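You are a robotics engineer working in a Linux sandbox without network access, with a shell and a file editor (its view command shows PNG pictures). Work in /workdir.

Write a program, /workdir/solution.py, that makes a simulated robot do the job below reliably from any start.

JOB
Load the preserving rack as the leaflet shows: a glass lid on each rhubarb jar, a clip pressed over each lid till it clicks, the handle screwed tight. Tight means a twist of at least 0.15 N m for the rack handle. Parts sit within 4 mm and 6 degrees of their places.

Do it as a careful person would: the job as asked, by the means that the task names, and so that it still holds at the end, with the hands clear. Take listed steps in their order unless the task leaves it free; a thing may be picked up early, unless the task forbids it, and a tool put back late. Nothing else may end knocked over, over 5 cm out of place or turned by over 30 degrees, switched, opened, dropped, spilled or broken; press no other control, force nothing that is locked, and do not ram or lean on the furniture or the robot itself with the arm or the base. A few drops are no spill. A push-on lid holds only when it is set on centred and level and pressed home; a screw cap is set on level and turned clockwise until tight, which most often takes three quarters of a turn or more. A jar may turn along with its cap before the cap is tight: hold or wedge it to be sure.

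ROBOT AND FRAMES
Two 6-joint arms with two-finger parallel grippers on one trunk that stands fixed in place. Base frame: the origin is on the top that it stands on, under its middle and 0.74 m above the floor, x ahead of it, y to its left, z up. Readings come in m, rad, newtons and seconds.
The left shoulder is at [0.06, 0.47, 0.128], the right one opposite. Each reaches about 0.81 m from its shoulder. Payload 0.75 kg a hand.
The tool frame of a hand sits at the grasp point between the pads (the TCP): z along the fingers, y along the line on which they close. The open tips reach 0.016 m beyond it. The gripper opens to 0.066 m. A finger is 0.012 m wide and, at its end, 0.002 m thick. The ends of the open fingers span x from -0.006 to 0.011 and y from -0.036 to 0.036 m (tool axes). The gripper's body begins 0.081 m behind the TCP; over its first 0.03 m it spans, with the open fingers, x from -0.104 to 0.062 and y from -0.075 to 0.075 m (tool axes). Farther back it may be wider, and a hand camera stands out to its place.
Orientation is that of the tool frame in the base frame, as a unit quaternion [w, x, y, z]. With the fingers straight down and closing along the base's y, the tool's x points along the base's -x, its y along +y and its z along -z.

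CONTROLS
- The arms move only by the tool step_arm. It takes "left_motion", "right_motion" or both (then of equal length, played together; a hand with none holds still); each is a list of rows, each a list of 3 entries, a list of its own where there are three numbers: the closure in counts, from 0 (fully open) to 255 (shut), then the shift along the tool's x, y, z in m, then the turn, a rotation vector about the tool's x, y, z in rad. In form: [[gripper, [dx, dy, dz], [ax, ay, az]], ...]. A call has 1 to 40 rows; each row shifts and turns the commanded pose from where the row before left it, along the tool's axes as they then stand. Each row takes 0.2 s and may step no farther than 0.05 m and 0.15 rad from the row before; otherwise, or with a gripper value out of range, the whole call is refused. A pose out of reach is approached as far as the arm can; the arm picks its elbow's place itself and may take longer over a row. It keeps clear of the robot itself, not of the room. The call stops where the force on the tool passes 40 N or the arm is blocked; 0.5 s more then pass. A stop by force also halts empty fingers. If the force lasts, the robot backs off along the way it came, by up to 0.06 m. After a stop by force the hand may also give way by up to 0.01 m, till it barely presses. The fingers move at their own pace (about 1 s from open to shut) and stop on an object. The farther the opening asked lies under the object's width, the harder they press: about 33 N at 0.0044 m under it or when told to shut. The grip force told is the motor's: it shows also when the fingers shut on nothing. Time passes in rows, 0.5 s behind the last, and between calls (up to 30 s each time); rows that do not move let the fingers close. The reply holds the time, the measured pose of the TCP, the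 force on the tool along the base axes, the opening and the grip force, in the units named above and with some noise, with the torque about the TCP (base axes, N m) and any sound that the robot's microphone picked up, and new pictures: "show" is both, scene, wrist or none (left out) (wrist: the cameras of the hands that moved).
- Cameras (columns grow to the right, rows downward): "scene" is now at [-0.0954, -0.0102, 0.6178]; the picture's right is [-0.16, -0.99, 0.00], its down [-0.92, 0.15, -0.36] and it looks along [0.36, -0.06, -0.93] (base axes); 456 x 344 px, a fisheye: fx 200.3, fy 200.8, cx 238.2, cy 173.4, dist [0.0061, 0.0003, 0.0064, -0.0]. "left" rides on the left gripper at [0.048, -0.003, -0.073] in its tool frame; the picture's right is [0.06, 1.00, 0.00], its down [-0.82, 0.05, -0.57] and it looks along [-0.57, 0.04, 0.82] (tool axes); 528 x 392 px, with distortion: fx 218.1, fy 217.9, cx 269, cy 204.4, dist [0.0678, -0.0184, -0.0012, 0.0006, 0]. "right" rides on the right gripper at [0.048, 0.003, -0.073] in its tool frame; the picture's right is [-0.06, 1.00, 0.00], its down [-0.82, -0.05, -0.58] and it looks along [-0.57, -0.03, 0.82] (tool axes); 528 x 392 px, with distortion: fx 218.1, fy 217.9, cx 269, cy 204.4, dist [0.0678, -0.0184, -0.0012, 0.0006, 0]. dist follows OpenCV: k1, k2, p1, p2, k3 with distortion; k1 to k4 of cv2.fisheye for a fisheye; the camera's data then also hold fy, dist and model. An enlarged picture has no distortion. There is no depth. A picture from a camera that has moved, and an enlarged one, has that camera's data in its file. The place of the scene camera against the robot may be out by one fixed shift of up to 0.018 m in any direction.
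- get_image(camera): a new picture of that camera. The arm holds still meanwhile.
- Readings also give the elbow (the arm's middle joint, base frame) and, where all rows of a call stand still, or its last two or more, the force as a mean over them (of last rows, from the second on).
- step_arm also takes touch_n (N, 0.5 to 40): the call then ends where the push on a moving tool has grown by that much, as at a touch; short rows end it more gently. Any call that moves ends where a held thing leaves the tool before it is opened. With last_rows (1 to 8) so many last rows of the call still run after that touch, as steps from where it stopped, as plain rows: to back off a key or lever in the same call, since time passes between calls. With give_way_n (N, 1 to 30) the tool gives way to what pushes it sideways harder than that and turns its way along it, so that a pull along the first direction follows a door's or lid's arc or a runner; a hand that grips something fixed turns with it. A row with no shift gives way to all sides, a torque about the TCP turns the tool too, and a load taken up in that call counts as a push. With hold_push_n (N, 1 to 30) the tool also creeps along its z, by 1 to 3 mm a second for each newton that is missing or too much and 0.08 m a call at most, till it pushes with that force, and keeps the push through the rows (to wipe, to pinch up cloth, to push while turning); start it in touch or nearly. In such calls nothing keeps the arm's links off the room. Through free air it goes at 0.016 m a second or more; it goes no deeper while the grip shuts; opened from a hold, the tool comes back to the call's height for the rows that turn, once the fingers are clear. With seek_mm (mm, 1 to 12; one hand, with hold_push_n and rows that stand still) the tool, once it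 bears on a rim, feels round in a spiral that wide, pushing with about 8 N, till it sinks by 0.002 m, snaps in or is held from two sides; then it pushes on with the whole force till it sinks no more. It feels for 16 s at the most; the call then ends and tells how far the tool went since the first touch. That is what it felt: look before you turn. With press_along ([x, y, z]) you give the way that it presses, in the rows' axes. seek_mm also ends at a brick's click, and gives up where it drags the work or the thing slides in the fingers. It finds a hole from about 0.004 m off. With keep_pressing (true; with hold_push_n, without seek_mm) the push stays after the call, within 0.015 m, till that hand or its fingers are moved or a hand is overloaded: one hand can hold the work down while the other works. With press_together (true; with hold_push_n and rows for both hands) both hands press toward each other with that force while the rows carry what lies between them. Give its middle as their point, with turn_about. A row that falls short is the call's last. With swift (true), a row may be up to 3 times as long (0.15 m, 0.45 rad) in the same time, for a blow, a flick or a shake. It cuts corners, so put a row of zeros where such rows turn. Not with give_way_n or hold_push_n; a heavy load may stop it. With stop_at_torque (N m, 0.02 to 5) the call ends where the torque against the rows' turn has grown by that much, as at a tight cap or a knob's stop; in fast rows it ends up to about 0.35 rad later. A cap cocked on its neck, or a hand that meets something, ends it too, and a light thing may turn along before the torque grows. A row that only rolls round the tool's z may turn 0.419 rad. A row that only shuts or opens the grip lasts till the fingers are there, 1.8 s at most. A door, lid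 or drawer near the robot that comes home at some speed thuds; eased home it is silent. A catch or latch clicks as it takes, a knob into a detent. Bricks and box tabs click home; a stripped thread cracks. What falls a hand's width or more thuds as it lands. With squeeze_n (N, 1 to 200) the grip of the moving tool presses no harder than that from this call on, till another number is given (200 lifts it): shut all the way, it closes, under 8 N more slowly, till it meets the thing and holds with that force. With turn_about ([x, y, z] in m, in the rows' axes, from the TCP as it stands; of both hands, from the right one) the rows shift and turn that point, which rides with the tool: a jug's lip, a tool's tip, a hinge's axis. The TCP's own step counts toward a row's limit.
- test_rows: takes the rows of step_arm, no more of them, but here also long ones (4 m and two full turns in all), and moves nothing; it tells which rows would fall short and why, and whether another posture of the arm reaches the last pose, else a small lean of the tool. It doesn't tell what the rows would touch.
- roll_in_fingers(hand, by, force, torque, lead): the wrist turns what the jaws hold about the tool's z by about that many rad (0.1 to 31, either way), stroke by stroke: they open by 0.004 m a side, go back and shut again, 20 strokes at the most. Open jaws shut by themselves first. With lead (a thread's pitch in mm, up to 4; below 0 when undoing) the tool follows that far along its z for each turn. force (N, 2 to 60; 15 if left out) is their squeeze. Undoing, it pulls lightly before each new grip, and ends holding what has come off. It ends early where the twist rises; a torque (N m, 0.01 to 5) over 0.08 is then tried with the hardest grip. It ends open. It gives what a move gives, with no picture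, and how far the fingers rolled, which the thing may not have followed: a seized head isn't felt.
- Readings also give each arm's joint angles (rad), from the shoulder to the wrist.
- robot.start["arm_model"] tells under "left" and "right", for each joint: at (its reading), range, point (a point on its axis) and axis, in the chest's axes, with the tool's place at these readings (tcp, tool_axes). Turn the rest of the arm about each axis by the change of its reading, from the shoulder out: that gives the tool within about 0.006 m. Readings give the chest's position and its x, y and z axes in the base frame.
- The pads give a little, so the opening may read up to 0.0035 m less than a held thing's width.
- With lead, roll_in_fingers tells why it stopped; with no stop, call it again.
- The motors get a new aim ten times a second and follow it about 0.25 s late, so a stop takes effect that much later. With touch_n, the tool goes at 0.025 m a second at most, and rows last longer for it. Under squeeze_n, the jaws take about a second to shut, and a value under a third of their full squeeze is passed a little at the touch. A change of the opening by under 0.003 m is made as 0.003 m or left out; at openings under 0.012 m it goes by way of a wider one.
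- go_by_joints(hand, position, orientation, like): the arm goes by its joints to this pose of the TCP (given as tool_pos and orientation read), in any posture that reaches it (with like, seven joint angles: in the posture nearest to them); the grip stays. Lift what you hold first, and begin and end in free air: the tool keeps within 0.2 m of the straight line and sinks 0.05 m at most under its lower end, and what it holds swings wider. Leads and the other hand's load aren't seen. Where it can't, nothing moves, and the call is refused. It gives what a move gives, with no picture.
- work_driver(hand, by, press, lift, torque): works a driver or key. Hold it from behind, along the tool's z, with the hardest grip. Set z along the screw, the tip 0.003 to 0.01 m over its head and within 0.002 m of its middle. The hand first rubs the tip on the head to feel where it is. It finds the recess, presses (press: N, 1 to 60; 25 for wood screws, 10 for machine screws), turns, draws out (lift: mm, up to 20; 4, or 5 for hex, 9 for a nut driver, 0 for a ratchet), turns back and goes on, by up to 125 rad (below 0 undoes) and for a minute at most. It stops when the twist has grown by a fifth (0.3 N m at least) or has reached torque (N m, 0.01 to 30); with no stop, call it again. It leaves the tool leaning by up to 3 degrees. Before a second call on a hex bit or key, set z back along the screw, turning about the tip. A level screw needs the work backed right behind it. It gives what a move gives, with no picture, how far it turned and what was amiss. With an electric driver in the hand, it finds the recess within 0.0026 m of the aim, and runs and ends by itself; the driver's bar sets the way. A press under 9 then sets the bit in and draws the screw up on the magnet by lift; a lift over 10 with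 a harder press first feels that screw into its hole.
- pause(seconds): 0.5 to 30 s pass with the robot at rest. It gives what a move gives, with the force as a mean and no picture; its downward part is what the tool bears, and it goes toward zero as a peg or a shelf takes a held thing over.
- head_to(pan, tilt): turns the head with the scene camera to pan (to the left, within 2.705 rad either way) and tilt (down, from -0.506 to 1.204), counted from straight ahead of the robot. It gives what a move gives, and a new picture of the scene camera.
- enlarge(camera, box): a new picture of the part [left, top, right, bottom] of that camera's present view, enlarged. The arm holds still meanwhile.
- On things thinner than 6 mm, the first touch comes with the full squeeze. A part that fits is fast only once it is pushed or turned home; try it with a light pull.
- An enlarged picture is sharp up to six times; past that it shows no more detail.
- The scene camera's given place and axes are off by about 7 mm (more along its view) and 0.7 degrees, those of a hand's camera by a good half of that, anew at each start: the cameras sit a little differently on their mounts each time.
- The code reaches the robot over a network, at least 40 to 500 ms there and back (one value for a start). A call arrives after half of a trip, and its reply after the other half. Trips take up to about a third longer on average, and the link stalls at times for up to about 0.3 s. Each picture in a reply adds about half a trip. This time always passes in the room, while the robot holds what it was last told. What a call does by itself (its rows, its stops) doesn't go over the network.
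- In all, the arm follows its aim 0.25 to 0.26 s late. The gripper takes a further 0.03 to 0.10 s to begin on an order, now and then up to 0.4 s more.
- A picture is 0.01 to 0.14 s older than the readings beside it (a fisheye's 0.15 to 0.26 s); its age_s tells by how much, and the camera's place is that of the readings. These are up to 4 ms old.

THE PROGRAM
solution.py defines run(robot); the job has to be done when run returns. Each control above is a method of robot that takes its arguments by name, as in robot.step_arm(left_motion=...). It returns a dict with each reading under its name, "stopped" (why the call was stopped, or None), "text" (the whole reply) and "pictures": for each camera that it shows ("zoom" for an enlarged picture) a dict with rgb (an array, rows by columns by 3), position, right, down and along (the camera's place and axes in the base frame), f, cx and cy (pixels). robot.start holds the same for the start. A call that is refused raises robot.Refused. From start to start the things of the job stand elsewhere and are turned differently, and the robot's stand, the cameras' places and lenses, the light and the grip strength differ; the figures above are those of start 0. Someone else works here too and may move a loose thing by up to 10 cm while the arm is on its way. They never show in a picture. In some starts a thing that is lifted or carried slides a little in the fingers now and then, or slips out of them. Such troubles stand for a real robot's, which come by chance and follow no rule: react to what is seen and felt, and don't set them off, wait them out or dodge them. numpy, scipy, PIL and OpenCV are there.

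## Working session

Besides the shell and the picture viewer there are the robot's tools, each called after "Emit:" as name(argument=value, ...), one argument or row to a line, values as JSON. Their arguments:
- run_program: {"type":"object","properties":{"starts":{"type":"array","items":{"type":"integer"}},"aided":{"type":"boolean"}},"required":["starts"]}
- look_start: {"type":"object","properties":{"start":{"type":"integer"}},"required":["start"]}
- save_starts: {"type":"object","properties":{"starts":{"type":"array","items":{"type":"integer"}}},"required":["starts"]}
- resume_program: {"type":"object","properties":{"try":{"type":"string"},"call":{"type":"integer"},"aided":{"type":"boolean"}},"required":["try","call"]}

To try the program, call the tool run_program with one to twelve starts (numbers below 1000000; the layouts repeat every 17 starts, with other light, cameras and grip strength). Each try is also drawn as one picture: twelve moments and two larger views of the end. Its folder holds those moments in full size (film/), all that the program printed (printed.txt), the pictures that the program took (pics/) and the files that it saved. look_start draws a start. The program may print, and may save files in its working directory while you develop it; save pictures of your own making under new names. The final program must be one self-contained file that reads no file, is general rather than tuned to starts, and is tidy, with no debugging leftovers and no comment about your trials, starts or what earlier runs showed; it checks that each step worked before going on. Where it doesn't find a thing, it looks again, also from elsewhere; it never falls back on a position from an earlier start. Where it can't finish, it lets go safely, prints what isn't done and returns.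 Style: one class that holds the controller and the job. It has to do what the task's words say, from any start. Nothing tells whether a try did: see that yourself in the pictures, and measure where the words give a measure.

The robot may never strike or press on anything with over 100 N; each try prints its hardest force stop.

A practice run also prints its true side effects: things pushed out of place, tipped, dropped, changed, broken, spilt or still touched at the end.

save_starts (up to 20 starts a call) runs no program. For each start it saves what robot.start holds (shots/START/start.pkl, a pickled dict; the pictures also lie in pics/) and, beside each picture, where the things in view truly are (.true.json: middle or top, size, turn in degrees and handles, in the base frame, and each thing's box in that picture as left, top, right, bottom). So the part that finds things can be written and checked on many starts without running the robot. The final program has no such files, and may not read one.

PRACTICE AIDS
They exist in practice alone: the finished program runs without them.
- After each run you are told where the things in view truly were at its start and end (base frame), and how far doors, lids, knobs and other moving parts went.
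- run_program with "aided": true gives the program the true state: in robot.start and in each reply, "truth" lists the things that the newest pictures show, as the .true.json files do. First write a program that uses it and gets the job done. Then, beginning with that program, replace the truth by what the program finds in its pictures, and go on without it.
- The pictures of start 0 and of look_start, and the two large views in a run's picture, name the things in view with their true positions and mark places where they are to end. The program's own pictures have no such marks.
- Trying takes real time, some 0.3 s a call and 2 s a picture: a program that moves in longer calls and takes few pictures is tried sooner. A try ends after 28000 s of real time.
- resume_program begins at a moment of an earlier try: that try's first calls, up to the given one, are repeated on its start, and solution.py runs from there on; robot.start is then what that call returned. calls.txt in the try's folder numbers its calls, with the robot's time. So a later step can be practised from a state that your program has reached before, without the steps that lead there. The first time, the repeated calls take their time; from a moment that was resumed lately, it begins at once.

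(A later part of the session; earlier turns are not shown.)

```bash
cd /workdir; ls; wc -l src/*.py; cat src/a_geometry.py
```

```text
dev
mk.sh
pics
runs
shots
solution.py
src
start0
tools
view
  151 src/a_geometry.py
  374 src/b_vision.py
    1 src/blob.py
  399 src/c_control.py
  488 src/d_job.py
   35 src/t1.py
   50 src/t2.py
   16 src/t3.py
   39 src/t4.py
    4 src/t5.py
   60 src/z_dev.py
 1617 total
"""Loads the preserving rack: four jars, a glass lid and a spring clip on each, and the screwed handle.

Parts are found by fitting edge models to the pictures.  The arms are soft and their readings are
skewed, so every grasp and every placing is steered by the hand's own camera.
"""
from contextlib import suppress
from functools import partial
from types import SimpleNamespace

import cv2
import numpy as np
from scipy.spatial.transform import Rotation

UP = np.array([0.0, 0.0, 1.0])
FLAT = np.array([1.0, 1.0, 0.0])
OPEN, SHUT = 0, 255
FULL_OPENING = 0.066


# ---------------------------------------------------------------- geometry

def unit(v):
    return v / (np.linalg.norm(v, axis=-1, keepdims=True) + 1e-12)


def norm(v):
    return np.linalg.norm(v, axis=-1)


def turn(vector):
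    return Rotation.from_rotvec(vector).as_matrix()


def turn_of(matrix):
    return Rotation.from_matrix(matrix).as_rotvec()


def about_y(angle):
    c, s = np.cos(angle), np.sin(angle)
    return np.array([[c, 0, s], [0, 1, 0], [-s, 0, c]])


def about_z(angle):
    c, s = np.cos(angle), np.sin(angle)
    return np.array([[c, -s, 0], [s, c, 0], [0, 0, 1]])


def wrap(angle, period=2 * np.pi):
    return (angle + period / 2) % period - period / 2


def yaw_of(R):
    return np.arctan2(R[1, 0] - R[0, 1], R[0, 0] + R[1, 1])


def tilt_of(R):
    return np.arccos(np.clip(R[2, 2], -1, 1))


def hand_axes(heading, lean=0.0):
    """Fingers down, leaning by `lean` toward `heading`, with the camera on the side behind."""
    return about_z(heading) @ about_y(np.pi - lean)


def heading_of(R):
    return np.arctan2(-R[0, 1], R[1, 1])


def between(start, end, step, angle_step):
    """Poses from just after `start` up to `end`, no farther apart than the given steps."""
    (p0, R0), (p1, R1) = start, end
    spin = turn_of(R0.T @ R1)
    count = max(1, int(np.ceil(max(norm(p1 - p0) / step, norm(spin) / angle_step))))
    return [(p0 + (p1 - p0) * i / count, R0 @ turn(spin * i / count)) for i in range(1, count + 1)]


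# ---------------------------------------------------------------- the arms

SHOULDER = {"left": np.array([0.06, 0.47, 0.128]), "right": np.array([0.06, -0.47, 0.128])}
UPPER_ARM, FOREARM, HAND = np.array([0.05955, 0.0, 0.3]), 0.3, 0.1997
WRIST_REACH = 0.583
JOINT_RANGE = np.array([[-3.0, -1.75, 0.1, -2.3, 0.22, -2.9], [3.0, 1.18, 2.75, 2.3, 2.05, 2.9]])


def bearing(hand, p):
    return np.arctan2(p[1] - SHOULDER[hand][1], p[0] - SHOULDER[hand][0])


def chain(hand, q):
    """Place and axis of each joint, and the pose of the tool."""
    R = about_z(q[0])
    axes = [UP, R[:, 1], R[:, 1]]
    R = R @ about_y(q[1])
    elbow = SHOULDER[hand] + R @ UPPER_ARM
    R = R @ about_y(q[2])
    wrist = elbow + R[:, 2] * FOREARM
    R = R @ about_z(q[3])
    axes += [R[:, 2], R[:, 1]]
    R = R @ about_y(q[4]) @ about_z(q[5])
    places = [SHOULDER[hand], SHOULDER[hand], elbow, wrist, wrist, wrist]
    return np.array(places), np.array(axes + [R[:, 2]]), (wrist + R[:, 2] * HAND, R)


def joints_for(hand, p, R, near=None):
    wrist = p - R[:, 2] * HAND - SHOULDER[hand]
    upper, kink = norm(UPPER_ARM), np.arctan2(UPPER_ARM[0], UPPER_ARM[2])
    bend = np.arccos(np.clip((wrist @ wrist - upper ** 2 - FOREARM ** 2) / (2 * upper * FOREARM), -1, 0.99))
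    rise = np.arctan2(norm(wrist[:2]), wrist[2]) - np.arctan2(FOREARM * np.sin(bend), upper + FOREARM * np.cos(bend))
    waist = np.arctan2(wrist[1], wrist[0])
    M = (about_z(waist) @ about_y(rise + bend)).T @ R
    q = np.array([waist, rise - kink, bend + kink, np.arctan2(M[1, 2], M[0, 2]),
                  np.arccos(np.clip(M[2, 2], -1, 1)), np.arctan2(M[2, 1], -M[2, 0])])
    if near is None:
        return q
    flipped = q * [1, 1, 1, 1, -1, 1] + [0, 0, 0, np.pi, 0, np.pi]
    return min((near + wrap(option - near) for option in (q, flipped)), key=lambda option: np.abs(option - near).sum())


def in_reach(hand, p, R):
    q = joints_for(hand, p, R)
    stretch = norm(p - R[:, 2] * HAND - SHOULDER[hand])
    return stretch < WRIST_REACH and np.all(q > JOINT_RANGE[0]) and np.all(q < JOINT_RANGE[1])


def joint_lag(hand, q):
    """How far each soft joint sags under the arm's weight, and how far friction makes it trail."""
    places, axes, (tool, _) = chain(hand, q)

    def lever(point, joint):
        return axes[joint] @ np.cross(UP, point - places[joint])

    elbow, wrist = places[2], places[3]
    shoulder_load = (0.9 * lever(elbow, 1) + lever(wrist, 1) + 0.5 * lever(tool, 1)) / 2.4
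    elbow_load = (lever(wrist, 2) + 0.5 * lever(tool, 2)) / 1.5
    sag = -np.array([0, 60 * shoulder_load, 22 * elbow_load, 40 * lever(tool, 3), 30 * lever(tool, 4), 0])
    play = np.array([2.5, 8 + 31 * abs(shoulder_load), 7, 2, 3.5, 2.5])
    return sag / 1000, play / 1000


def gripper_points(opening):
    """Points on the outside of the gripper, in tool axes."""
    points = []
    for side in (-1, 1):
        for back in np.linspace(0, 0.09, 7):
            y = side * (opening / 2 + 0.002 + 0.4 * back)
            points += [[0.008 + 0.2 * back, y, 0.016 - back], [-0.004 - 0.35 * back, y, 0.016 - back]]
        points.append([0.062, side * 0.018, -0.066])
    points += [[x, y, z] for x in (-0.104, -0.05, 0.0, 0.062) for y in np.linspace(-0.075, 0.075, 5)
               for z in (-0.081, -0.12)]
    return np.array(points)
```

```bash
cd /workdir; cat src/b_vision.py
```

```text
# ---------------------------------------------------------------- edge models
# An edge list has a row for each sample: point, tangent, cue and weight.  RED edges have the
# redder side, DARK edges the darker side, on the tangent's left as the camera sees it.

ANY, RED, DARK = 0, 1, 2
CUE, WEIGHT = 6, 7


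def edge_list(points, tangents, cue, weight):
    n = len(points)
    return np.column_stack([points, np.broadcast_to(tangents, (n, 3)), np.full(n, cue), np.full(n, weight)])


def segment(a, b, cue=ANY, n=8, weight=1.0):
    a, b = np.array(a, float), np.array(b, float)
    return edge_list(a + (np.arange(n)[:, None] + 0.5) / n * (b - a), unit(b - a), cue, weight)


def ring(radius, z, cue=ANY, n=40, weight=1.0, way=1):
    angle = np.arange(n) * 2 * np.pi / n
    c, s = np.cos(angle), np.sin(angle)
    return edge_list(np.c_[radius * c, radius * s, np.full(n, z)], way * np.c_[-s, c, 0 * c], cue, weight)


def flanks(radius, z0, z1, eye, cue=ANY, n=8, weight=1.0):
    """The two straight outlines of an upright cylinder."""
    distance, toward = norm(eye[:2]), np.arctan2(eye[1], eye[0])
    aside = np.arccos(min(1, radius / distance))
    lines = []
    for angle, heights in ((toward + aside, (z0, z1)), (toward - aside, (z1, z0))):
        ends = [[radius * np.cos(angle), radius * np.sin(angle), z] for z in heights]
        lines.append(segment(*ends, cue, n, weight * (distance > radius)))
    return np.vstack(lines)


def block_outline(centre, half, rounding, eye, cue):
    half, eye = half - rounding, eye - centre
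    lines = []
    for k in range(3):
        i, j = (k + 1) % 3, (k + 2) % 3
        for si, sj in ((-1, -1), (-1, 1), (1, -1), (1, 1)):
            if (si * eye[i] > half[i]) != (sj * eye[j] > half[j]):
                middle, along = np.zeros(3), np.eye(3)[k]
                middle[i], middle[j] = si * half[i], sj * half[j]
                outward = unit(np.cross(along, eye - middle))
                way = np.sign(outward @ middle)
                middle += centre + way * outward * rounding
                lines.append(segment(middle - way * along * half[k], middle + way * along * half[k], cue, 8))
    return np.vstack(lines)


def weighted(edges, factor):
    edges[:, WEIGHT] *= factor
    return edges


def near_side(edges, eye):
    return ((eye[:2] - edges[:, :2]) * edges[:, :2]).sum(1) > 0


def near_half(edges, eye):
    return edges[near_side(edges, eye)]


def far_half(edges, eye):
    return edges[~near_side(edges, eye)]


def radius_seen_at(edges, eye, z):
    """How far from the axis the lines of sight through the edges pass the height z."""
    return norm(eye[:2] + (edges[:, :2] - eye[:2]) * (z - eye[2]) / (edges[:, 2:3] - eye[2] + 1e-9))


def behind_box(points, eye, centre, half):
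    sight = eye - points + 1e-12
    a, b = (centre - half - points) / sight, (centre + half - points) / sight
    return np.maximum(np.minimum(a, b).max(1), 0) < np.minimum(np.maximum(a, b).min(1), 1)


def behind_cylinder(points, eye, radius, z0, z1):
    sight = eye - points + 1e-12
    t0, t1 = np.sort(np.clip([(z0 - points[:, 2]) / sight[:, 2], (z1 - points[:, 2]) / sight[:, 2]], 0, 1), axis=0)
    t = np.clip(-(points[:, :2] * sight[:, :2]).sum(1) / (sight[:, :2] ** 2).sum(1), t0, t1)
    return (t1 > t0) & (norm(points[:, :2] + t[:, None] * sight[:, :2]) < radius)


def jar_outline(eye):
    mouth, fruit, top = ring(0.0241, 0.075, RED), ring(0.0236, 0.0641, RED), ring(0.028, 0.075)
    mouth[radius_seen_at(mouth, eye, 0.0641) > 0.0236, CUE:] = ANY, 0.5
    return np.vstack([mouth, fruit[radius_seen_at(fruit, eye, 0.075) < 0.0241],
                      weighted(top, 1 - 0.6 * near_side(top, eye)), near_half(ring(0.028, 0.0669), eye),
                      near_half(ring(0.0251, 0.0059, RED, weight=0.5), eye),
                      near_half(ring(0.0276, 0.001, weight=0.5), eye),
                      flanks(0.0251, 0.008, 0.052, eye, RED, weight=0.5), flanks(0.0276, 0.004, 0.052, eye, weight=0.5)])


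def lid_outline(eye):
    rubber = ring(0.028, 0.0085, RED)
    rubber[near_side(rubber, eye), 2] -= 0.0024
    return np.vstack([rubber, ring(0.0226, 0.0085, RED, way=-1), far_half(ring(0.0275, 0.018, weight=0.5), eye)])


CLIP_BLOCK = np.array([0, 0, 0.0336]), np.array([0.0097, 0.0067, 0.0064])


def clip_outline(eye):
    x, y, z = 0.0295, 0.0092, 0.0272
    front = y * np.sign(eye[1])
    steel = np.vstack([line for side in (-1, 1) for line in (
        segment([-x, side * y, z], [x, side * y, z], n=16), segment([side * x, -y, z], [side * x, y, z], n=6),
        segment([side * x, front, 0.025], [side * x, front, 0.007], n=6, weight=0.5))])
    centre, half = CLIP_BLOCK
    return np.vstack([block_outline(centre, half, 0.0015, eye, RED),
                      steel[~behind_box(steel[:, :3], eye, centre, half + 0.001 * FLAT)]])


CUPS = np.array([[0.045, 0.045, 0], [-0.045, 0.045, 0], [-0.045, -0.045, 0], [0.045, -0.045, 0]])
CUP_FLOOR, CUP_RIM = 0.007, 0.027


def rack_outline(eye):
    lines = [ring(0.009, 0.0155, n=12)]
    for k, cup in enumerate(CUPS):
        for line in ring(0.0314, CUP_RIM, n=32), near_half(ring(0.0314, CUP_FLOOR, n=24, weight=0.4), eye - cup):
            line[:, :3] += cup
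            lines.append(line)
        R = about_z(k * np.pi / 2)
        z = 0 if R[:, 0] @ eye > 0.0834 else CUP_FLOOR
        lines.append(segment(R @ [0.0834, -0.06, z], R @ [0.0834, 0.06, z], n=16))
    edges = np.vstack(lines)
    for cup in CUPS:
        points = edges[:, :3] - cup
        edges = edges[(norm(points[:, :2]) < 0.032) | ~behind_cylinder(points, eye - cup, 0.033, 0, CUP_RIM)]
    return edges


def handle_outline(eye):
    shaft = np.vstack([flanks(0.0047, 0.036, 0.106, eye, n=12), flanks(0.0078, 0.001, 0.028, eye, n=6),
                       near_half(ring(0.0075, 0.0, n=16), eye)])
    shoulder = far_half(ring(0.0157, 0.1354, n=24), eye)
    return np.vstack([shaft[~behind_cylinder(shaft[:, :3], eye, 0.0165, 0.114, 0.141)],
                      flanks(0.0157, 0.1144, 0.1354, eye), near_half(ring(0.0157, 0.1144, n=24), eye),
                      ring(0.0118, 0.141, n=20), shoulder[radius_seen_at(shoulder, eye, 0.141) > 0.0133]])


def holder_outline(eye):
    top = ring(0.018, 0.04, RED, n=28)
    top[near_side(top, eye), CUE:] = ANY, 0.4
    return np.vstack([top, ring(0.0093, 0.04, DARK, n=16), flanks(0.018, 0.002, 0.038, eye, RED, n=6),
                      near_half(ring(0.018, 0, RED, n=28), eye)])


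RIDGE = np.array([0, 0.056, 0.263])


def leaflet_outline(eye):
    """A leaning card on a flat foot, both paler than the table."""
    face = np.array([[-0.21, -0.093, 0.005], RIDGE - [0.21, 0, 0], RIDGE + [0.21, 0, 0], [0.21, -0.093, 0.005]])
    foot = np.array([[-0.21, -0.096, 0.002], [-0.21, 0.096, 0.002], [0.21, 0.096, 0.002], [0.21, -0.096, 0.002]])
    face = face[::1 if np.cross(face[3] - face[0], face[1] - face[0]) @ (eye - face[0]) > 0 else -1]
    sides = list(zip(face, np.roll(face, -1, 0)))
    low = np.vstack([segment(a, b, DARK, n) for a, b, n in zip(foot, foot[1:], (10, 20, 10))])
    free = np.any([(low[:, :3] - eye) @ np.cross(a - eye, b - eye) < 0 for a, b in sides], axis=0)
    return np.vstack([segment(a, b, DARK, int(60 * norm(b - a))) for a, b in sides] + [low[free]])


def finger_outline(opening):
    lines = []
    for side in (-1, 1):
        front, rear = np.array([0.0075, side * opening / 2, 0.016]), np.array([-0.0025, side * opening / 2, 0.016])
        outer = front + [0, side * 0.002, 0]
        for a, b in ((outer + np.array([0.216, side * 0.397, -1]) * 0.025, outer),
                     (0.9 * front + 0.1 * rear, 0.1 * front + 0.9 * rear),
                     (rear, rear + np.array([-0.353, side * 0.095, -1]) * 0.03)):
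            lines.append(segment(*((a, b)[::side]), DARK, 10))
    return np.vstack(lines)


def kind(name, outline, solids, **more):
    """`solids` are upright cylinders (x, y, radius, foot, top) that enclose the part."""
    return SimpleNamespace(name=name, outline=outline, solids=np.array(solids), height=max(s[4] for s in solids), **more)


# sure: the quality of a fit that shows it is there; mark: the height that pictures fix best; grip: the height that the pads take; depth: where on the
# pads, beyond the TCP; width: between the pads; lean: the most with which it is put in its place;
# seat: the height of its foot on the rack; entry: how far it slides down onto that seat.
JAR = kind("jar", jar_outline, [[0, 0, 0.029, 0, 0.074]],
           sure=0.36, mark=0.072, grip=0.06, depth=0.0, width=0.056, lean=0.36, seat=0.007, entry=0.02)
LID = kind("lid", lid_outline, [[0, 0, 0.029, 0.004, 0.018]],
           sure=0.36, mark=0.0085, grip=0.0135, depth=0.01, width=0.056, lean=0.36, seat=0.076, entry=0.006)
CLIP = kind("clip", clip_outline, [[x, 0, 0.012, 0, 0.028] for x in (-0.023, -0.008, 0.008, 0.023)] + [[0, 0, 0.012, 0.027, 0.04]],
            sure=0.3, mark=0.03, grip=0.0355, depth=0.01, width=0.019, lean=0.22, seat=0.068, entry=0.026)
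HANDLE = kind("handle", handle_outline, [[0, 0, 0.006, 0, 0.107], [0, 0, 0.017, 0.107, 0.141]],
              sure=0.2, mark=0.125, grip=0.124, depth=0.0, width=0.031, lean=np.inf, seat=0.02, entry=0.004)
RACK = kind("rack", rack_outline, [[x, y, 0.033, 0, CUP_RIM] for x, y, _ in CUPS])
LEAFLET = kind("leaflet", leaflet_outline, [[x, y, 0.04, 0, top] for x in np.linspace(-0.18, 0.18, 7)
                                            for y, top in ((-0.06, 0.1), (-0.01, 0.2), (0.056, 0.265))], width=0.003)
HOLDER = kind("holder", holder_outline, [[0, 0, 0.018, 0, 0.04]])
BOARD = 0.009


def new_part(of_kind, p, yaw=0.0):
    return SimpleNamespace(kind=of_kind, p=np.array(p, float), R=about_z(yaw))


def without(parts, unwanted):
    return [part for part in parts if not any(part is other for other in unwanted)]


def moved(edges, p, R):
    return np.column_stack([edges[:, :3] @ R.T + p, edges[:, 3:6] @ R.T, edges[:, CUE:]])


def posed(parts, shift, angle=0.0):
    """Copies of the parts, turned about the first of them and shifted."""
    pivot, spin = parts[0].p, about_z(angle)
    return [SimpleNamespace(kind=part.kind, p=pivot + shift + spin @ (part.p - pivot), R=spin @ part.R) for part in parts]


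def visible_edges(eye, parts, others):
    """The edges of the parts that none of the others hides from the eye."""
    found = []
    for part in parts:
        edges = moved(part.kind.outline(part.R.T @ (eye - part.p)), part.p, part.R)
        for other in others:
            if other is not part and norm(np.cross(other.p - eye, unit(part.p - eye))) < 0.25:
                points, from_eye = (edges[:, :3] - other.p) @ other.R, (eye - other.p) @ other.R
                for x, y, *cylinder in other.kind.solids:
                    edges[behind_cylinder(points - [x, y, 0], from_eye - [x, y, 0], *cylinder), WEIGHT] = 0
        found.append(edges[edges[:, WEIGHT] > 0])
    return np.vstack(found)


# ---------------------------------------------------------------- pictures

def make_view(picture):
    rgb = np.asarray(picture["rgb"])
    return SimpleNamespace(rgb=rgb, log=np.log(rgb.astype(np.float32) + 12), slopes={},
                           eye=np.array(picture["position"], float),
                           axes=np.array([picture["right"], picture["down"], picture["along"]], float),
                           f=np.array([picture["f"], picture.get("fy", picture["f"])]),
                           centre=np.array([picture["cx"], picture["cy"]]), dist=picture.get("dist"),
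                           fisheye=picture.get("model") == "fisheye", hidden=np.zeros(rgb.shape[:2], np.uint8))


def project(view, points):
    seen = (points - view.eye) @ view.axes.T
    xy, z, k = seen[..., :2], seen[..., 2:], view.dist
    r = norm(xy)[..., None] + 1e-12
    if view.fisheye:
        angle = np.arctan2(r, z)
        xy = xy * angle * np.polyval([*k[::-1], 1], angle ** 2) / r
    else:
        xy = xy / np.maximum(z, 0.2 * r)
        if k is not None:
            r2 = np.minimum((xy ** 2).sum(-1, keepdims=True), 3)
            skewed = np.array([k[3], k[2]])
            xy = xy * (1 + k[0] * r2 + k[1] * r2 ** 2 + 2 * (xy @ skewed)[..., None]) + r2 * skewed
    return xy * view.f + view.centre


def edge_pixels(view, points, tangents):
    """Where edge points lie in the picture, their normals there, and which of them are in sight."""
    pixels = project(view, points)
    along = unit(project(view, points + tangents * 1e-4) - pixels)
    limit = np.array(view.hidden.shape[::-1]) - 3
    index = np.clip(pixels, 0, limit).astype(int)
    sight = np.all((pixels > 2) & (pixels < limit), -1) & (view.hidden[index[..., 1], index[..., 0]] == 0)
    return pixels, along[..., ::-1] * [1, -1], sight


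def edge_response(view, pixels, normals, cue, blur):
    """The contrast across supposed edges, and a score from -1 to 1 for how like an edge they are."""
    if blur not in view.slopes:
        smooth = cv2.GaussianBlur(view.log, (0, 0), blur) * np.float32(np.hypot(blur, 1) / 8)
        view.slopes[blur] = [cv2.Sobel(smooth, cv2.CV_32F, *order) for order in ((1, 0), (0, 1))]
    gx, gy = [cv2.remap(slope, pixels.astype(np.float32), None, cv2.INTER_LINEAR) for slope in view.slopes[blur]]
    nx, ny = normals[..., :1], normals[..., 1:]

    def contrast(slope):
        red, light = slope[..., 0] - slope[..., 1], slope.mean(-1)
        return np.where(cue == ANY, np.hypot(light, red), np.where(cue == RED, 1.5 * red, -light))

    across, along = contrast(gx * nx + gy * ny), np.abs(contrast(gy * nx - gx * ny))
    return across, (across - along * (cue == ANY)) / (np.hypot(across, along) + np.where(cue == DARK, 0.06, 0.02))


def grid(half, step, heights=(0.0,)):
    ticks = np.arange(-round(half / step), round(half / step) + 1) * step
    return np.array([[x, y, z] for x in ticks for y in ticks for z in heights])


def shift_scores(view, edges, shifts, blur=2.0):
    """How well the picture shows the edges under each of the shifts."""
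    scores = []
    for some in np.array_split(shifts, 1 + len(shifts) * len(edges) // 200000):
        pixels, normals, sight = edge_pixels(view, edges[:, :3] + some[:, None], edges[:, 3:6])
        weight = sight * edges[:, WEIGHT]
        score = edge_response(view, pixels, normals, edges[:, CUE], blur)[1]
        scores.append((score * weight).sum(1) / (0.7 * weight.sum(1) + 0.3 * edges[:, WEIGHT].sum()))
    return np.concatenate(scores)


def peaks(shifts, scores, count, apart):
    """The indices of the best scores whose shifts lie apart from each other."""
    scores, found = scores.copy(), []
    for _ in range(count):
        if scores.max() > -np.inf:
            found.append(scores.argmax())
            scores[norm(shifts[:, :2] - shifts[found[-1], :2]) < apart] = -np.inf
    return found


def nearest_edges(view, pixels, normals, cue, reach):
    """The offset along each normal to the likeliest edge in the picture, and how sure that is."""
    offsets = np.arange(-int(2.5 * reach + 2), int(2.5 * reach + 2) + 1.0)
    strength, score = edge_response(view, pixels + offsets[:, None, None] * normals, normals, cue, 1.0)
    peak = (strength[1:-1] > strength[:-2]) & (strength[1:-1] >= strength[2:])
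    sure = peak * np.maximum(score[1:-1], 0) ** 2 * np.exp(-0.5 * (offsets[1:-1, None] / reach) ** 2)
    best, each = sure.argmax(0), np.arange(len(pixels))
    a, b, c = strength[best, each], strength[best + 1, each], strength[best + 2, each]
    return offsets[best + 1] + np.clip(0.5 * (a - c) / (a - 2 * b + c - 1e-9), -0.5, 0.5), sure[best, each]


def track(view, edges, pivot, spread, shift=(0, 0, 0), axes=np.eye(3), reaches=(5, 4, 3, 3, 2, 2, 1.5, 1.5, 1, 1)):
    """Fits the edges to the picture as a rigid body.

    `spread` is the expected size of its shift and of its turn about the pivot, along `axes`.
    Returns the shift, the turn and the share of the edges in sight that were met.
    """
    if len(edges) < 10:
        return np.array(shift, float), np.eye(3), 0.0
    scale = np.kron(np.eye(2), axes) * spread
    state = np.linalg.solve(scale, np.r_[shift, 0, 0, 0])
    for reach in reaches:
        motion = scale @ state
        spin = turn(motion[3:])
        arms = (edges[:, :3] - pivot) @ spin.T
        points = pivot + motion[:3] + arms
        pixels, normals, sight = edge_pixels(view, points, edges[:, 3:6] @ spin.T)
        push = np.stack([((project(view, points + d * 1e-5) - pixels) * normals).sum(1) * 1e5 for d in np.eye(3)], 1)
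        jacobian = np.hstack([push, np.cross(arms, push)]) @ scale
        offsets, sure = nearest_edges(view, pixels, normals, edges[:, CUE], reach)
        weight = sight * edges[:, WEIGHT]
        firm = jacobian.T * (sure * weight / (reach ** 2 + 2))
        state = state + np.linalg.solve(firm @ jacobian + np.eye(6), firm @ offsets - state)
    motion = scale @ state
    return motion[:3], turn(motion[3:]), (sure * weight).sum() / (weight.sum() + 8)


def sightings(view, parts, shifts, angles=(0.0,), others=(), count=3):
    """The likeliest places of the parts, as one upright body: pairs of quality and posed copies, best first."""
    distance, step = norm(view.eye - parts[0].p), np.diff(np.unique(shifts[:, 0]))[0]
    blur = np.clip(round(0.4 * step * view.f[0] / distance), 1.5, 4)
    tiles, scores = np.round(shifts[:, :2] / (0.5 * distance)), np.zeros((len(angles), len(shifts)))
    for tile in np.unique(tiles, axis=0):
        inside = np.all(tiles == tile, axis=1)
        middle = shifts[inside].mean(0)
        for k, angle in enumerate(angles):
            body = posed(parts, middle, angle)
            edges = visible_edges(view.eye, body, body)
            scores[k, inside] = shift_scores(view, edges[::1 + len(edges) // 120], shifts[inside] - middle, blur)
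    found = []
    for k in peaks(shifts, scores.max(0), count, max(0.02, 2.5 * step)):
        body = posed(parts, shifts[k], angles[scores[:, k].argmax()])
        edges = visible_edges(view.eye, body, body + list(others))
        shift, spin, quality = track(view, edges, body[0].p, [step, step, 0.004, 0.01, 0.01, 0.1])
        found.append((quality, posed(body, shift, yaw_of(spin))))
    return sorted(found, key=lambda pair: -pair[0])


def best_of(pairs):
    return max(pairs, key=lambda pair: pair[0])
```

```bash
cd /workdir; cat src/c_control.py
```

```text
# ---------------------------------------------------------------- the job

TRIES = 4
SURE = 0.3

# Twists as the wrist reads them, in N m, with some 0.05 of its own friction: the one aimed at, and
# the one that will do if the rack turns along.  THREAD is the least that the handle turns till then, in rad.
TIGHT, FIRM, THREAD = 0.3, 0.22, 12

TILES = [np.array([x, y, 0.0]) for x in (0.1, 0.4, 0.7) for y in (-0.25, 0.05, 0.35)]

# The leaflet stands in the left arm's way.  It waits behind the arm, and gets there by this lane
# (x, y, yaw in degrees) between the arm's foot and the camera's mast.
LANE = [(np.array([x, y, 0.0]), about_z(np.radians(yaw))) for x, y, yaw in
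        ((0.15, 0.265, 25), (0.05, 0.235, 8), (-0.05, 0.205, 5), (-0.14, 0.18, 12), (-0.21, 0.14, 30))]
RIDGE_AXES = turn([np.radians(150), 0, 0]) @ about_y(0.2)
RIDGE_GRASP = RIDGE + 0.012 * RIDGE_AXES[:, 2]


class RackLoader:
    """The controller of the two arms and the job itself.  A step that goes wrong raises RuntimeError."""

    def __init__(self, robot):
        self.robot, self.now, self.clicked = robot, robot.start, False
        self.left, self.right = self.new_arm("left"), self.new_arm("right")
        self.lose_aim(self.left)
        self.lose_aim(self.right)
        self.scene_shift = np.zeros(3)
        self.leaflet = self.leaflet_home = self.rack = None
        self.cups = [SimpleNamespace(point=cup, parts=[], tried=False) for cup in CUPS]
        self.stud = SimpleNamespace(point=np.zeros(3), parts=[], tried=False)
        self.loose, self.vacated, self.screwed = [], [], 0.0

    @staticmethod
    def new_arm(name):
        # aim: the commanded pose; way: how each joint last turned; trim and usual_trim: what the lag
        # model misses; skew: the turn from the read to the true axes; lens: the camera's shift.
        return SimpleNamespace(name=name, aim=None, aim_known=False, jaws=OPEN, held=None,
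                               way=np.zeros(6), trim=np.zeros(6), usual_trim=np.zeros(6),
                               skew=np.eye(3), skew_doubt=0.06, lens=np.zeros(3))

    def assembly(self):
        """The rack and what is in place on it."""
        return [self.rack] + [part for slot in (*self.cups, self.stud) for part in slot.parts] if self.rack else []

    def parts(self):
        for arm in self.left, self.right:
            if arm.held:
                self.carried(arm)
        return self.assembly() + self.loose + ([self.leaflet] if self.leaflet else [])

    # ------------------------------------------------------------ readings

    def call(self, control, **arguments):
        reply = getattr(self.robot, control)(**arguments)
        if "left_tool_pos" in reply:
            self.now = reply
        self.clicked |= any(sound in line for line in reply["text"].splitlines() if line.startswith("heard")
                            for sound in ("snap", "click"))
        return reply

    def read_pose(self, arm):
        w, x, y, z = self.now[arm.name + "_orientation"]
        return np.array(self.now[arm.name + "_tool_pos"]), Rotation.from_quat([x, y, z, w]).as_matrix()

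    def read_joints(self, arm):
        rough = np.delete(self.now[arm.name + "_joint angles"], 2) * ([-1, 1, 1, -1, 1, -1] if arm is self.left else 1)
        return joints_for(arm.name, *self.read_pose(arm), rough)

    def opening(self, arm):
        return self.now[arm.name + "_opening"]

    def twist(self, arm):
        """The torque against a clockwise turn of the tool."""
        return -self.read_pose(arm)[1][:, 2] @ self.now[arm.name + "_wrist_torque"]

    @staticmethod
    def skew_at(arm, p):
        waist = about_z(bearing(arm.name, p))
        return waist @ arm.skew @ waist.T

    def pose(self, arm):
        p, R = self.read_pose(arm)
        return p, self.skew_at(arm, p) @ R

    # ------------------------------------------------------------ motion

    def fix_aim(self, arm):
        """Makes the commanded pose known by commanding one; the hand must be in free air."""
        if not arm.aim_known:
            p, R = self.read_pose(arm)
            with suppress(self.robot.Refused):
                self.call("go_by_joints", hand=arm.name, position=(p + 0.012 * UP).tolist(),
                          orientation=list(self.now[arm.name + "_orientation"]))
                arm.aim, arm.aim_known, arm.trim = (p + 0.012 * UP, R), True, arm.usual_trim

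    def lose_aim(self, arm):
        q = self.read_joints(arm)
        sag, play = joint_lag(arm.name, q)
        arm.aim, arm.aim_known = chain(arm.name, q + sag + arm.way * play)[2], False

    def play(self, arm, rows, **options):
        for first in range(0, len(rows), 40):
            reply = self.call("step_arm", **{arm.name + "_motion": rows[first:first + 40]}, **options)
            stop = reply["stopped"] or ""
            arm.aim_known &= not stop and "out of reach" not in reply["text"]
            if stop:
                arm.aim, arm.way = self.read_pose(arm), np.zeros(6)
            if arm.held and ("left the tool" in stop or self.opening(arm) < arm.held.kind.width / 2):
                lost, arm.held = self.carried(arm), None
                raise RuntimeError(f"the {lost.kind.name} slipped out of the fingers")
            if stop:
                raise RuntimeError(stop)

    @staticmethod
    def still(arm, count=1):
        return [[arm.jaws, [0, 0, 0], [0, 0, 0]]] * count

    @staticmethod
    def rows_to(arm, pose):
        rows = []
        for p, R in between(arm.aim, pose, 0.049, 0.148):
            last_p, last_R = arm.aim
            rows.append([arm.jaws, (last_R.T @ (p - last_p)).tolist(), turn_of(last_R.T @ R).tolist()])
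            arm.aim = p, R
        return rows

    def glide(self, arm, poses, pace=0.035, learn=True):
        """Moves through the poses in straight lines, leading each joint by its sag and friction."""
        q, start, rows, shoulder_way = self.read_joints(arm), self.pose(arm), [], arm.way[1]
        origin = start[0]
        for end in poses:
            for p, R in between(start, end, pace, min(0.12, 4 * pace + 0.02)):
                ahead = joints_for(arm.name, p, self.skew_at(arm, p).T @ R, q)
                arm.way, q = np.clip(arm.way + (ahead - q) / 0.002, -1, 1), ahead
                if arm.aim_known and (norm(p - origin) > 0.05 or arm.way[1] * shoulder_way < -0.5):
                    arm.trim = arm.usual_trim
                sag, play = joint_lag(arm.name, q)
                rows += self.rows_to(arm, chain(arm.name, q + sag + arm.way * play + arm.trim)[2])
            start = end
        self.play(arm, rows + self.still(arm))
        if learn:
            arm.trim = np.clip(arm.trim + q - self.read_joints(arm), -0.05, 0.05)
            if arm.aim_known:
                arm.usual_trim = 0.93 * arm.usual_trim + 0.07 * arm.trim

    def shift(self, arm, step, pace=0.01, learn=True):
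        p, R = self.pose(arm)
        self.glide(arm, [(p + step, R)], pace, learn)

    def steer(self, arm, point, goal, leeway=0.0009, headroom=0.002):
        """Brings a point that rides with the tool to the goal.

        The last millimetres sideways are left to the wrist, whose joints have the least friction.
        """
        for _ in range(6):
            p, R = self.pose(arm)
            miss, lever = goal - p - R @ point, R @ (point + [0, 0, HAND])
            if abs(miss[2]) > headroom or norm(miss[:2]) > 0.004:
                self.shift(arm, miss, 0.008)
            elif norm(miss[:2]) > leeway and -lever[2] > 0.7 * norm(lever):
                step = miss * FLAT - UP * (miss[:2] @ lever[:2]) / lever[2]
                turned = turn(np.cross(lever, step) / (lever @ lever)) @ R
                self.glide(arm, [(p + (turned - R)[:, 2] * HAND, turned)])
            else:
                return

    def roll(self, arm, angle):
        count = int(abs(angle) / 0.4) + 1
        arm.aim = arm.aim[0], arm.aim[1] @ about_z(angle)
        self.play(arm, [[arm.jaws, [0, 0, 0], [0, 0, angle / count]]] * count + self.still(arm))

    def grip(self, arm, opening):
        arm.jaws = int(round(SHUT * (1 - opening / FULL_OPENING)))
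        self.play(arm, self.still(arm))

    # ------------------------------------------------------------ room to move

    def carried(self, arm):
        """The held part, with its pose brought up to date."""
        part = arm.held
        p, R = self.pose(arm)
        part.p, part.R = p + R @ part.grasp[0], R @ part.grasp[1]
        return part

    def obstacles(self, but=None):
        """Rows of x, y, radius and top for everything that stands about."""
        return np.reshape([[*(part.p + part.R @ [x, y, 0])[:2], radius, part.p[2] + top]
                           for part in without(self.parts(), [self.left.held, self.right.held, but])
                           for x, y, radius, _, top in part.kind.solids], (-1, 4))

    @staticmethod
    def intrusion(points, obstacles, margin, ground=0.0):
        """How far the points would have to rise to clear the obstacles within the margin."""
        near = norm(points[:, None, :2] - obstacles[:, :2]) < obstacles[:, 2] + margin
        return ((near * obstacles[:, 3]).max(1, initial=ground) - points[:, 2]).max()

    def bulk(self, arm):
        """Points on the gripper and on the foot of what it holds, in tool axes."""
        points = [gripper_points(self.opening(arm))]
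        if arm.held:
            p, R = arm.held.grasp
            points += [(ring(radius, foot, n=8)[:, :3] + [x, y, 0]) @ R.T + p for x, y, radius, foot, _ in arm.held.kind.solids]
        return np.vstack(points)

    def raised_path(self, arm, stops):
        """Poses from here through the stops, raised over what is in the way; a held part stays low."""
        poses, bulk, obstacles = [self.pose(arm)], self.bulk(arm), self.obstacles()
        for stop in stops:
            poses += between(poses[-1], stop, 0.015, 0.07)
        places = np.array([p for p, _ in poses])
        along = np.r_[0, np.cumsum(norm(np.diff(places[:, :2], axis=0)))]
        gap = 0.014 if arm.held else 0.03
        least = places[:, 2] + gap + [self.intrusion(p + bulk @ R.T, obstacles, 0.012, BOARD) for p, R in poses]
        apart = np.abs(along[:, None] - along)
        places[:, 2] = np.max([(least - np.maximum(apart - 0.015, 0)).max(1),
                               places[0, 2] - 0.5 * along, places[-1, 2] - 0.5 * apart[-1]], axis=0)
        return [(p, R) for p, (_, R) in zip(places, poses)]

    def travel(self, arm, p, R):
        """Goes to the pose, round or over what is in the way."""
        self.fix_aim(arm)
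        start_p, start_R = self.pose(arm)
        half_turned, across = start_R @ turn(turn_of(start_R.T @ R) / 2), unit(np.cross(UP, p - start_p))

        def cost(poses):
            places = np.array([place for place, _ in poses])
            length = norm(np.diff(places[:, :2], axis=0)).sum()
            return length * (1 + 20 * places[:, 2].mean()) + sum(not in_reach(arm.name, *pose) for pose in poses)

        poses = min((self.raised_path(arm, [((start_p + p) / 2 + aside * across, half_turned), (p, R)])
                     for aside in (0, -0.04, 0.04, -0.08, 0.08, -0.13, 0.13)), key=cost)
        if arm.held:
            self.glide(arm, poses + [(p, R)], 0.022)
        else:
            self.glide(arm, poses[::2] + [poses[-1], (p, R)], 0.04)

    def rest(self, arm):
        x, y, _ = self.pose(arm)[0]
        if arm is self.left and x < 0.1 < y:
            self.follow_lane(arm, *LANE[0], 0.08)
        p, R = SHOULDER[arm.name] * FLAT + [0.3, 0, 0.24], hand_axes(0)
        self.travel(arm, p + UP * max(self.intrusion(p + self.bulk(arm) @ R.T, self.obstacles(), 0.03) + 0.04, 0), R)

    # ------------------------------------------------------------ seeing with the hands

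    def hand_view(self, arm, close_up=None, wide=None):
        """A picture of the hand's camera, from where the camera truly is, with the fingers blanked.

        With a wide view at hand, it can be enlarged round the point `close_up`.
        """
        if wide:
            corner = np.clip(project(wide, close_up) - [88, 66], 0, np.array(wide.hidden.shape[::-1]) - [176, 132])
            picture = self.call("enlarge", camera=arm.name, box=np.r_[corner, corner + [176, 132]].astype(int).tolist())
        else:
            picture = self.call("get_image", camera=arm.name)
        view = make_view(picture["pictures"]["zoom" if wide else arm.name])
        p, R = self.pose(arm)
        skew = self.skew_at(arm, p)
        view.eye, view.axes = p + skew @ (view.eye - p) + R @ arm.lens, view.axes @ skew.T
        w = self.opening(arm) / 2
        corners = np.array([[0.009, w - 0.0015, 0.018], [-0.005, w - 0.0015, 0.018], [-0.03, w + 0.003, -0.05],
                            [0.024, w + 0.004, -0.05], [0.026, w + 0.04, -0.055], [0.009, w + 0.004, 0.018]])
        for side in (-1, 1):
            rim = np.linspace(corners, np.roll(corners, -1, 0), 6).reshape(-1, 3) * [1, side, 1]
            cv2.fillConvexPoly(view.hidden, cv2.convexHull(project(view, rim @ R.T + p).astype(np.int32)), 1)
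        return view

    def find_lens(self, arm):
        """Tells from the open fingertips how the camera sits on its mount."""
        view = self.hand_view(arm)
        view.hidden[:] = 0
        p, R = self.pose(arm)
        edges = moved(finger_outline(self.opening(arm)), p, R)
        shifts = grid(0.008, 0.001, np.arange(-0.014, 0.015, 0.002)) @ view.axes
        shift = shifts[shift_scores(view, edges, shifts).argmax()]
        shift, _, quality = track(view, edges, p, [0.005] * 3 + [1e-5] * 3, shift, reaches=(3, 2, 2, 1, 1))
        if quality > SURE:
            arm.lens = arm.lens - R.T @ shift
        self.note("lens", round(quality, 2), arm.lens * 1e3)

    def fit(self, view, parts, mark, search, lean):
        """Fits the parts, as one body, to the view: a shift, a turn about the mark, and the quality."""
        edges, shifts = visible_edges(view.eye, parts, self.parts()), [np.zeros(3)]
        if search and len(edges):
            shifts = grid(search, 0.002, (-0.008, 0, 0.008))
            shifts = shifts[peaks(shifts, shift_scores(view, edges[::1 + len(edges) // 300], shifts), 4, 0.008)]
        spread = [0.01 if search else 0.003] * 3 + [lean, lean, 0.1 if search else 0.02]
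        shift, spin, quality = max((track(view, edges, mark, spread, shift) for shift in shifts), key=lambda fit: fit[2])
        self.note("locate", view, moved(moved(edges, -mark, np.eye(3)), mark + shift, spin), parts, shift, spin, quality)
        return shift, spin, quality

    def locate(self, arm, view, parts, mark, search, least=0.25):
        """Brings the poses of standing parts up to date; how they seem to lean corrects the arm's skew.

        `mark` is the point of them that is to come out truest.
        """
        shift, spin, quality = self.fit(view, parts, mark, search, arm.skew_doubt)
        if quality < least:
            raise RuntimeError(f"the {parts[0].kind.name} is not where it was")
        p, yaw = self.pose(arm)[0], about_z(yaw_of(spin))
        level = turn(-turn_of(spin @ yaw.T) * (1.0 if arm.skew_doubt > 0.03 else 0.6))
        waist = about_z(bearing(arm.name, p))
        arm.skew, arm.skew_doubt = waist.T @ level @ waist @ arm.skew, max(0.02, arm.skew_doubt / 2)
        view.eye, view.axes = p + level @ (view.eye - p), view.axes @ level.T
        for part in parts:
            part.p, part.R = p + level @ (mark + shift - p) + yaw @ (part.p - mark), yaw @ part.R

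    def locate_rack(self, view, point, search):
        """Locates the rack with its load, truest at a point of it; if it fits poorly, looks all round."""
        body = self.assembly()
        quality = self.fit(view, body, self.on_rack(point), search, self.left.skew_doubt)[2]
        if quality < 0.38:
            elsewhere = sightings(view, body, grid(0.12, 0.004), np.radians(np.arange(-30, 31, 6)),
                                  [self.left.held] if self.left.held else [])[0]
            self.note("wide", round(elsewhere[0], 2), (elsewhere[1][0].p - self.rack.p) * 1e3)
            if elsewhere[0] > max(quality + 0.06, 0.35):
                search = 0.004
                for part, seen in zip(body, elsewhere[1]):
                    part.p, part.R = seen.p, seen.R
        self.locate(self.left, view, body, self.on_rack(point), search)

    def locate_held(self, arm, view):
        """Measures how the held part lies between the pads."""
        part, (p, R) = self.carried(arm), self.pose(arm)
        edges, pads = visible_edges(view.eye, [part], []), p + R[:, 2] * part.kind.depth
        spread = [0.004, 0.001, 0.004, 0.02, 0.06, 0.02]
        shift, spin, quality = track(view, edges, pads, spread, axes=R, reaches=(3, 3, 2, 2, 1.5, 1, 1))
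        shifts = grid(0.014, 0.001)[:, [0, 2, 1]] @ R.T
        slid = track(view, edges, pads, spread, shifts[shift_scores(view, edges, shifts).argmax()], R)
        if slid[2] > quality + 0.06:
            shift, spin, quality = slid
        self.note("held", view, moved(moved(edges, -pads, np.eye(3)), pads + shift, spin), [part], R.T @ shift, R.T @ spin @ R, quality)
        if quality >= 0.2:
            part.grasp = R.T @ (pads + shift + spin @ (part.p - pads) - p), R.T @ spin @ part.R

    # ------------------------------------------------------------ seeing the whole table

    def scene_view(self, control, **arguments):
        view = make_view(*self.call(control, camera="scene", **arguments)["pictures"].values())
        view.eye = view.eye + self.scene_shift
        return view

    def face(self, pan, tilt):
        self.call("head_to", pan=pan, tilt=tilt)
        return self.scene_view("get_image")

    def lookouts(self):
        """Batches of views, each with the middle of the ground it covers: from the head, then from the hands."""
        overview, batch = self.face(0.3, 1.05), []
        for middle in TILES:
            corners = project(overview, middle + grid(0.19, 0.19, (0, 0.12)))
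            box = np.clip([corners.min(0), corners.max(0)], 0, overview.hidden.shape[::-1])
            batch.append((self.scene_view("enlarge", box=box.round().astype(int).ravel().tolist()), middle))
        yield batch
        for arm, x, y in (self.left, 0.6, 0.3), (self.left, 0.45, 0.05), (self.right, 0.2, -0.15):
            middle = np.array([x, y, 0.0])
            heading = bearing(arm.name, middle)
            self.travel(arm, middle + about_z(heading) @ [-0.09, 0, 0.22], hand_axes(heading, 0.1))
            view = self.hand_view(arm)
            self.rest(arm)
            yield [(view, middle)]

    def survey(self):
        """Finds the rack and the parts that are not on it yet."""
        body = self.assembly() or [new_part(RACK, TILES[0], np.pi / 4)]
        wanted = {of_kind.name: count - sum(part.kind is of_kind for part in body)
                  for of_kind, count in ((JAR, 4), (LID, 4), (CLIP, 4), (HANDLE, 1))}
        racks, found = [], []
        for batch in self.lookouts():
            for view, middle in batch:
                racks += sightings(view, posed(body, (middle - body[0].p) * FLAT), grid(0.16, 0.008),
                                   np.radians(np.arange(-40, 41, 10)), count=2)
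            quality, seen = best_of(racks)
            if quality < 0.26:
                continue
            self.rack = body[0]
            for part, copy in zip(body, seen):
                part.p, part.R = copy.p, copy.R
            for view, middle in batch:
                for kinds in [JAR], [LID], [CLIP], [HANDLE, HOLDER]:
                    if wanted[kinds[0].name]:
                        found += sightings(view, [new_part(of_kind, middle + BOARD * UP) for of_kind in kinds], grid(0.16, 0.005),
                                           np.arange(4) * np.pi / 4 if kinds[0] is CLIP else [0], body, count=7)
            self.loose, missing = [], dict(wanted)
            for quality, parts in sorted(found, key=lambda pair: -pair[0]):
                apart = norm((parts[0].p - self.rack.p)[:2]) > 0.09 and all(norm(parts[0].p - other.p) > 0.04 for other in self.loose)
                if quality > SURE and apart and missing[parts[0].kind.name]:
                    self.loose += parts
                    missing[parts[0].kind.name] -= 1
                    self.note("found", quality, parts[0])
            self.note("survey", round(best_of(racks)[0], 2), self.rack.p * 1e3, missing)
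            if not any(missing.values()):
                return
        if best_of(racks)[0] < 0.26:
            raise RuntimeError("the rack is not in sight")
```

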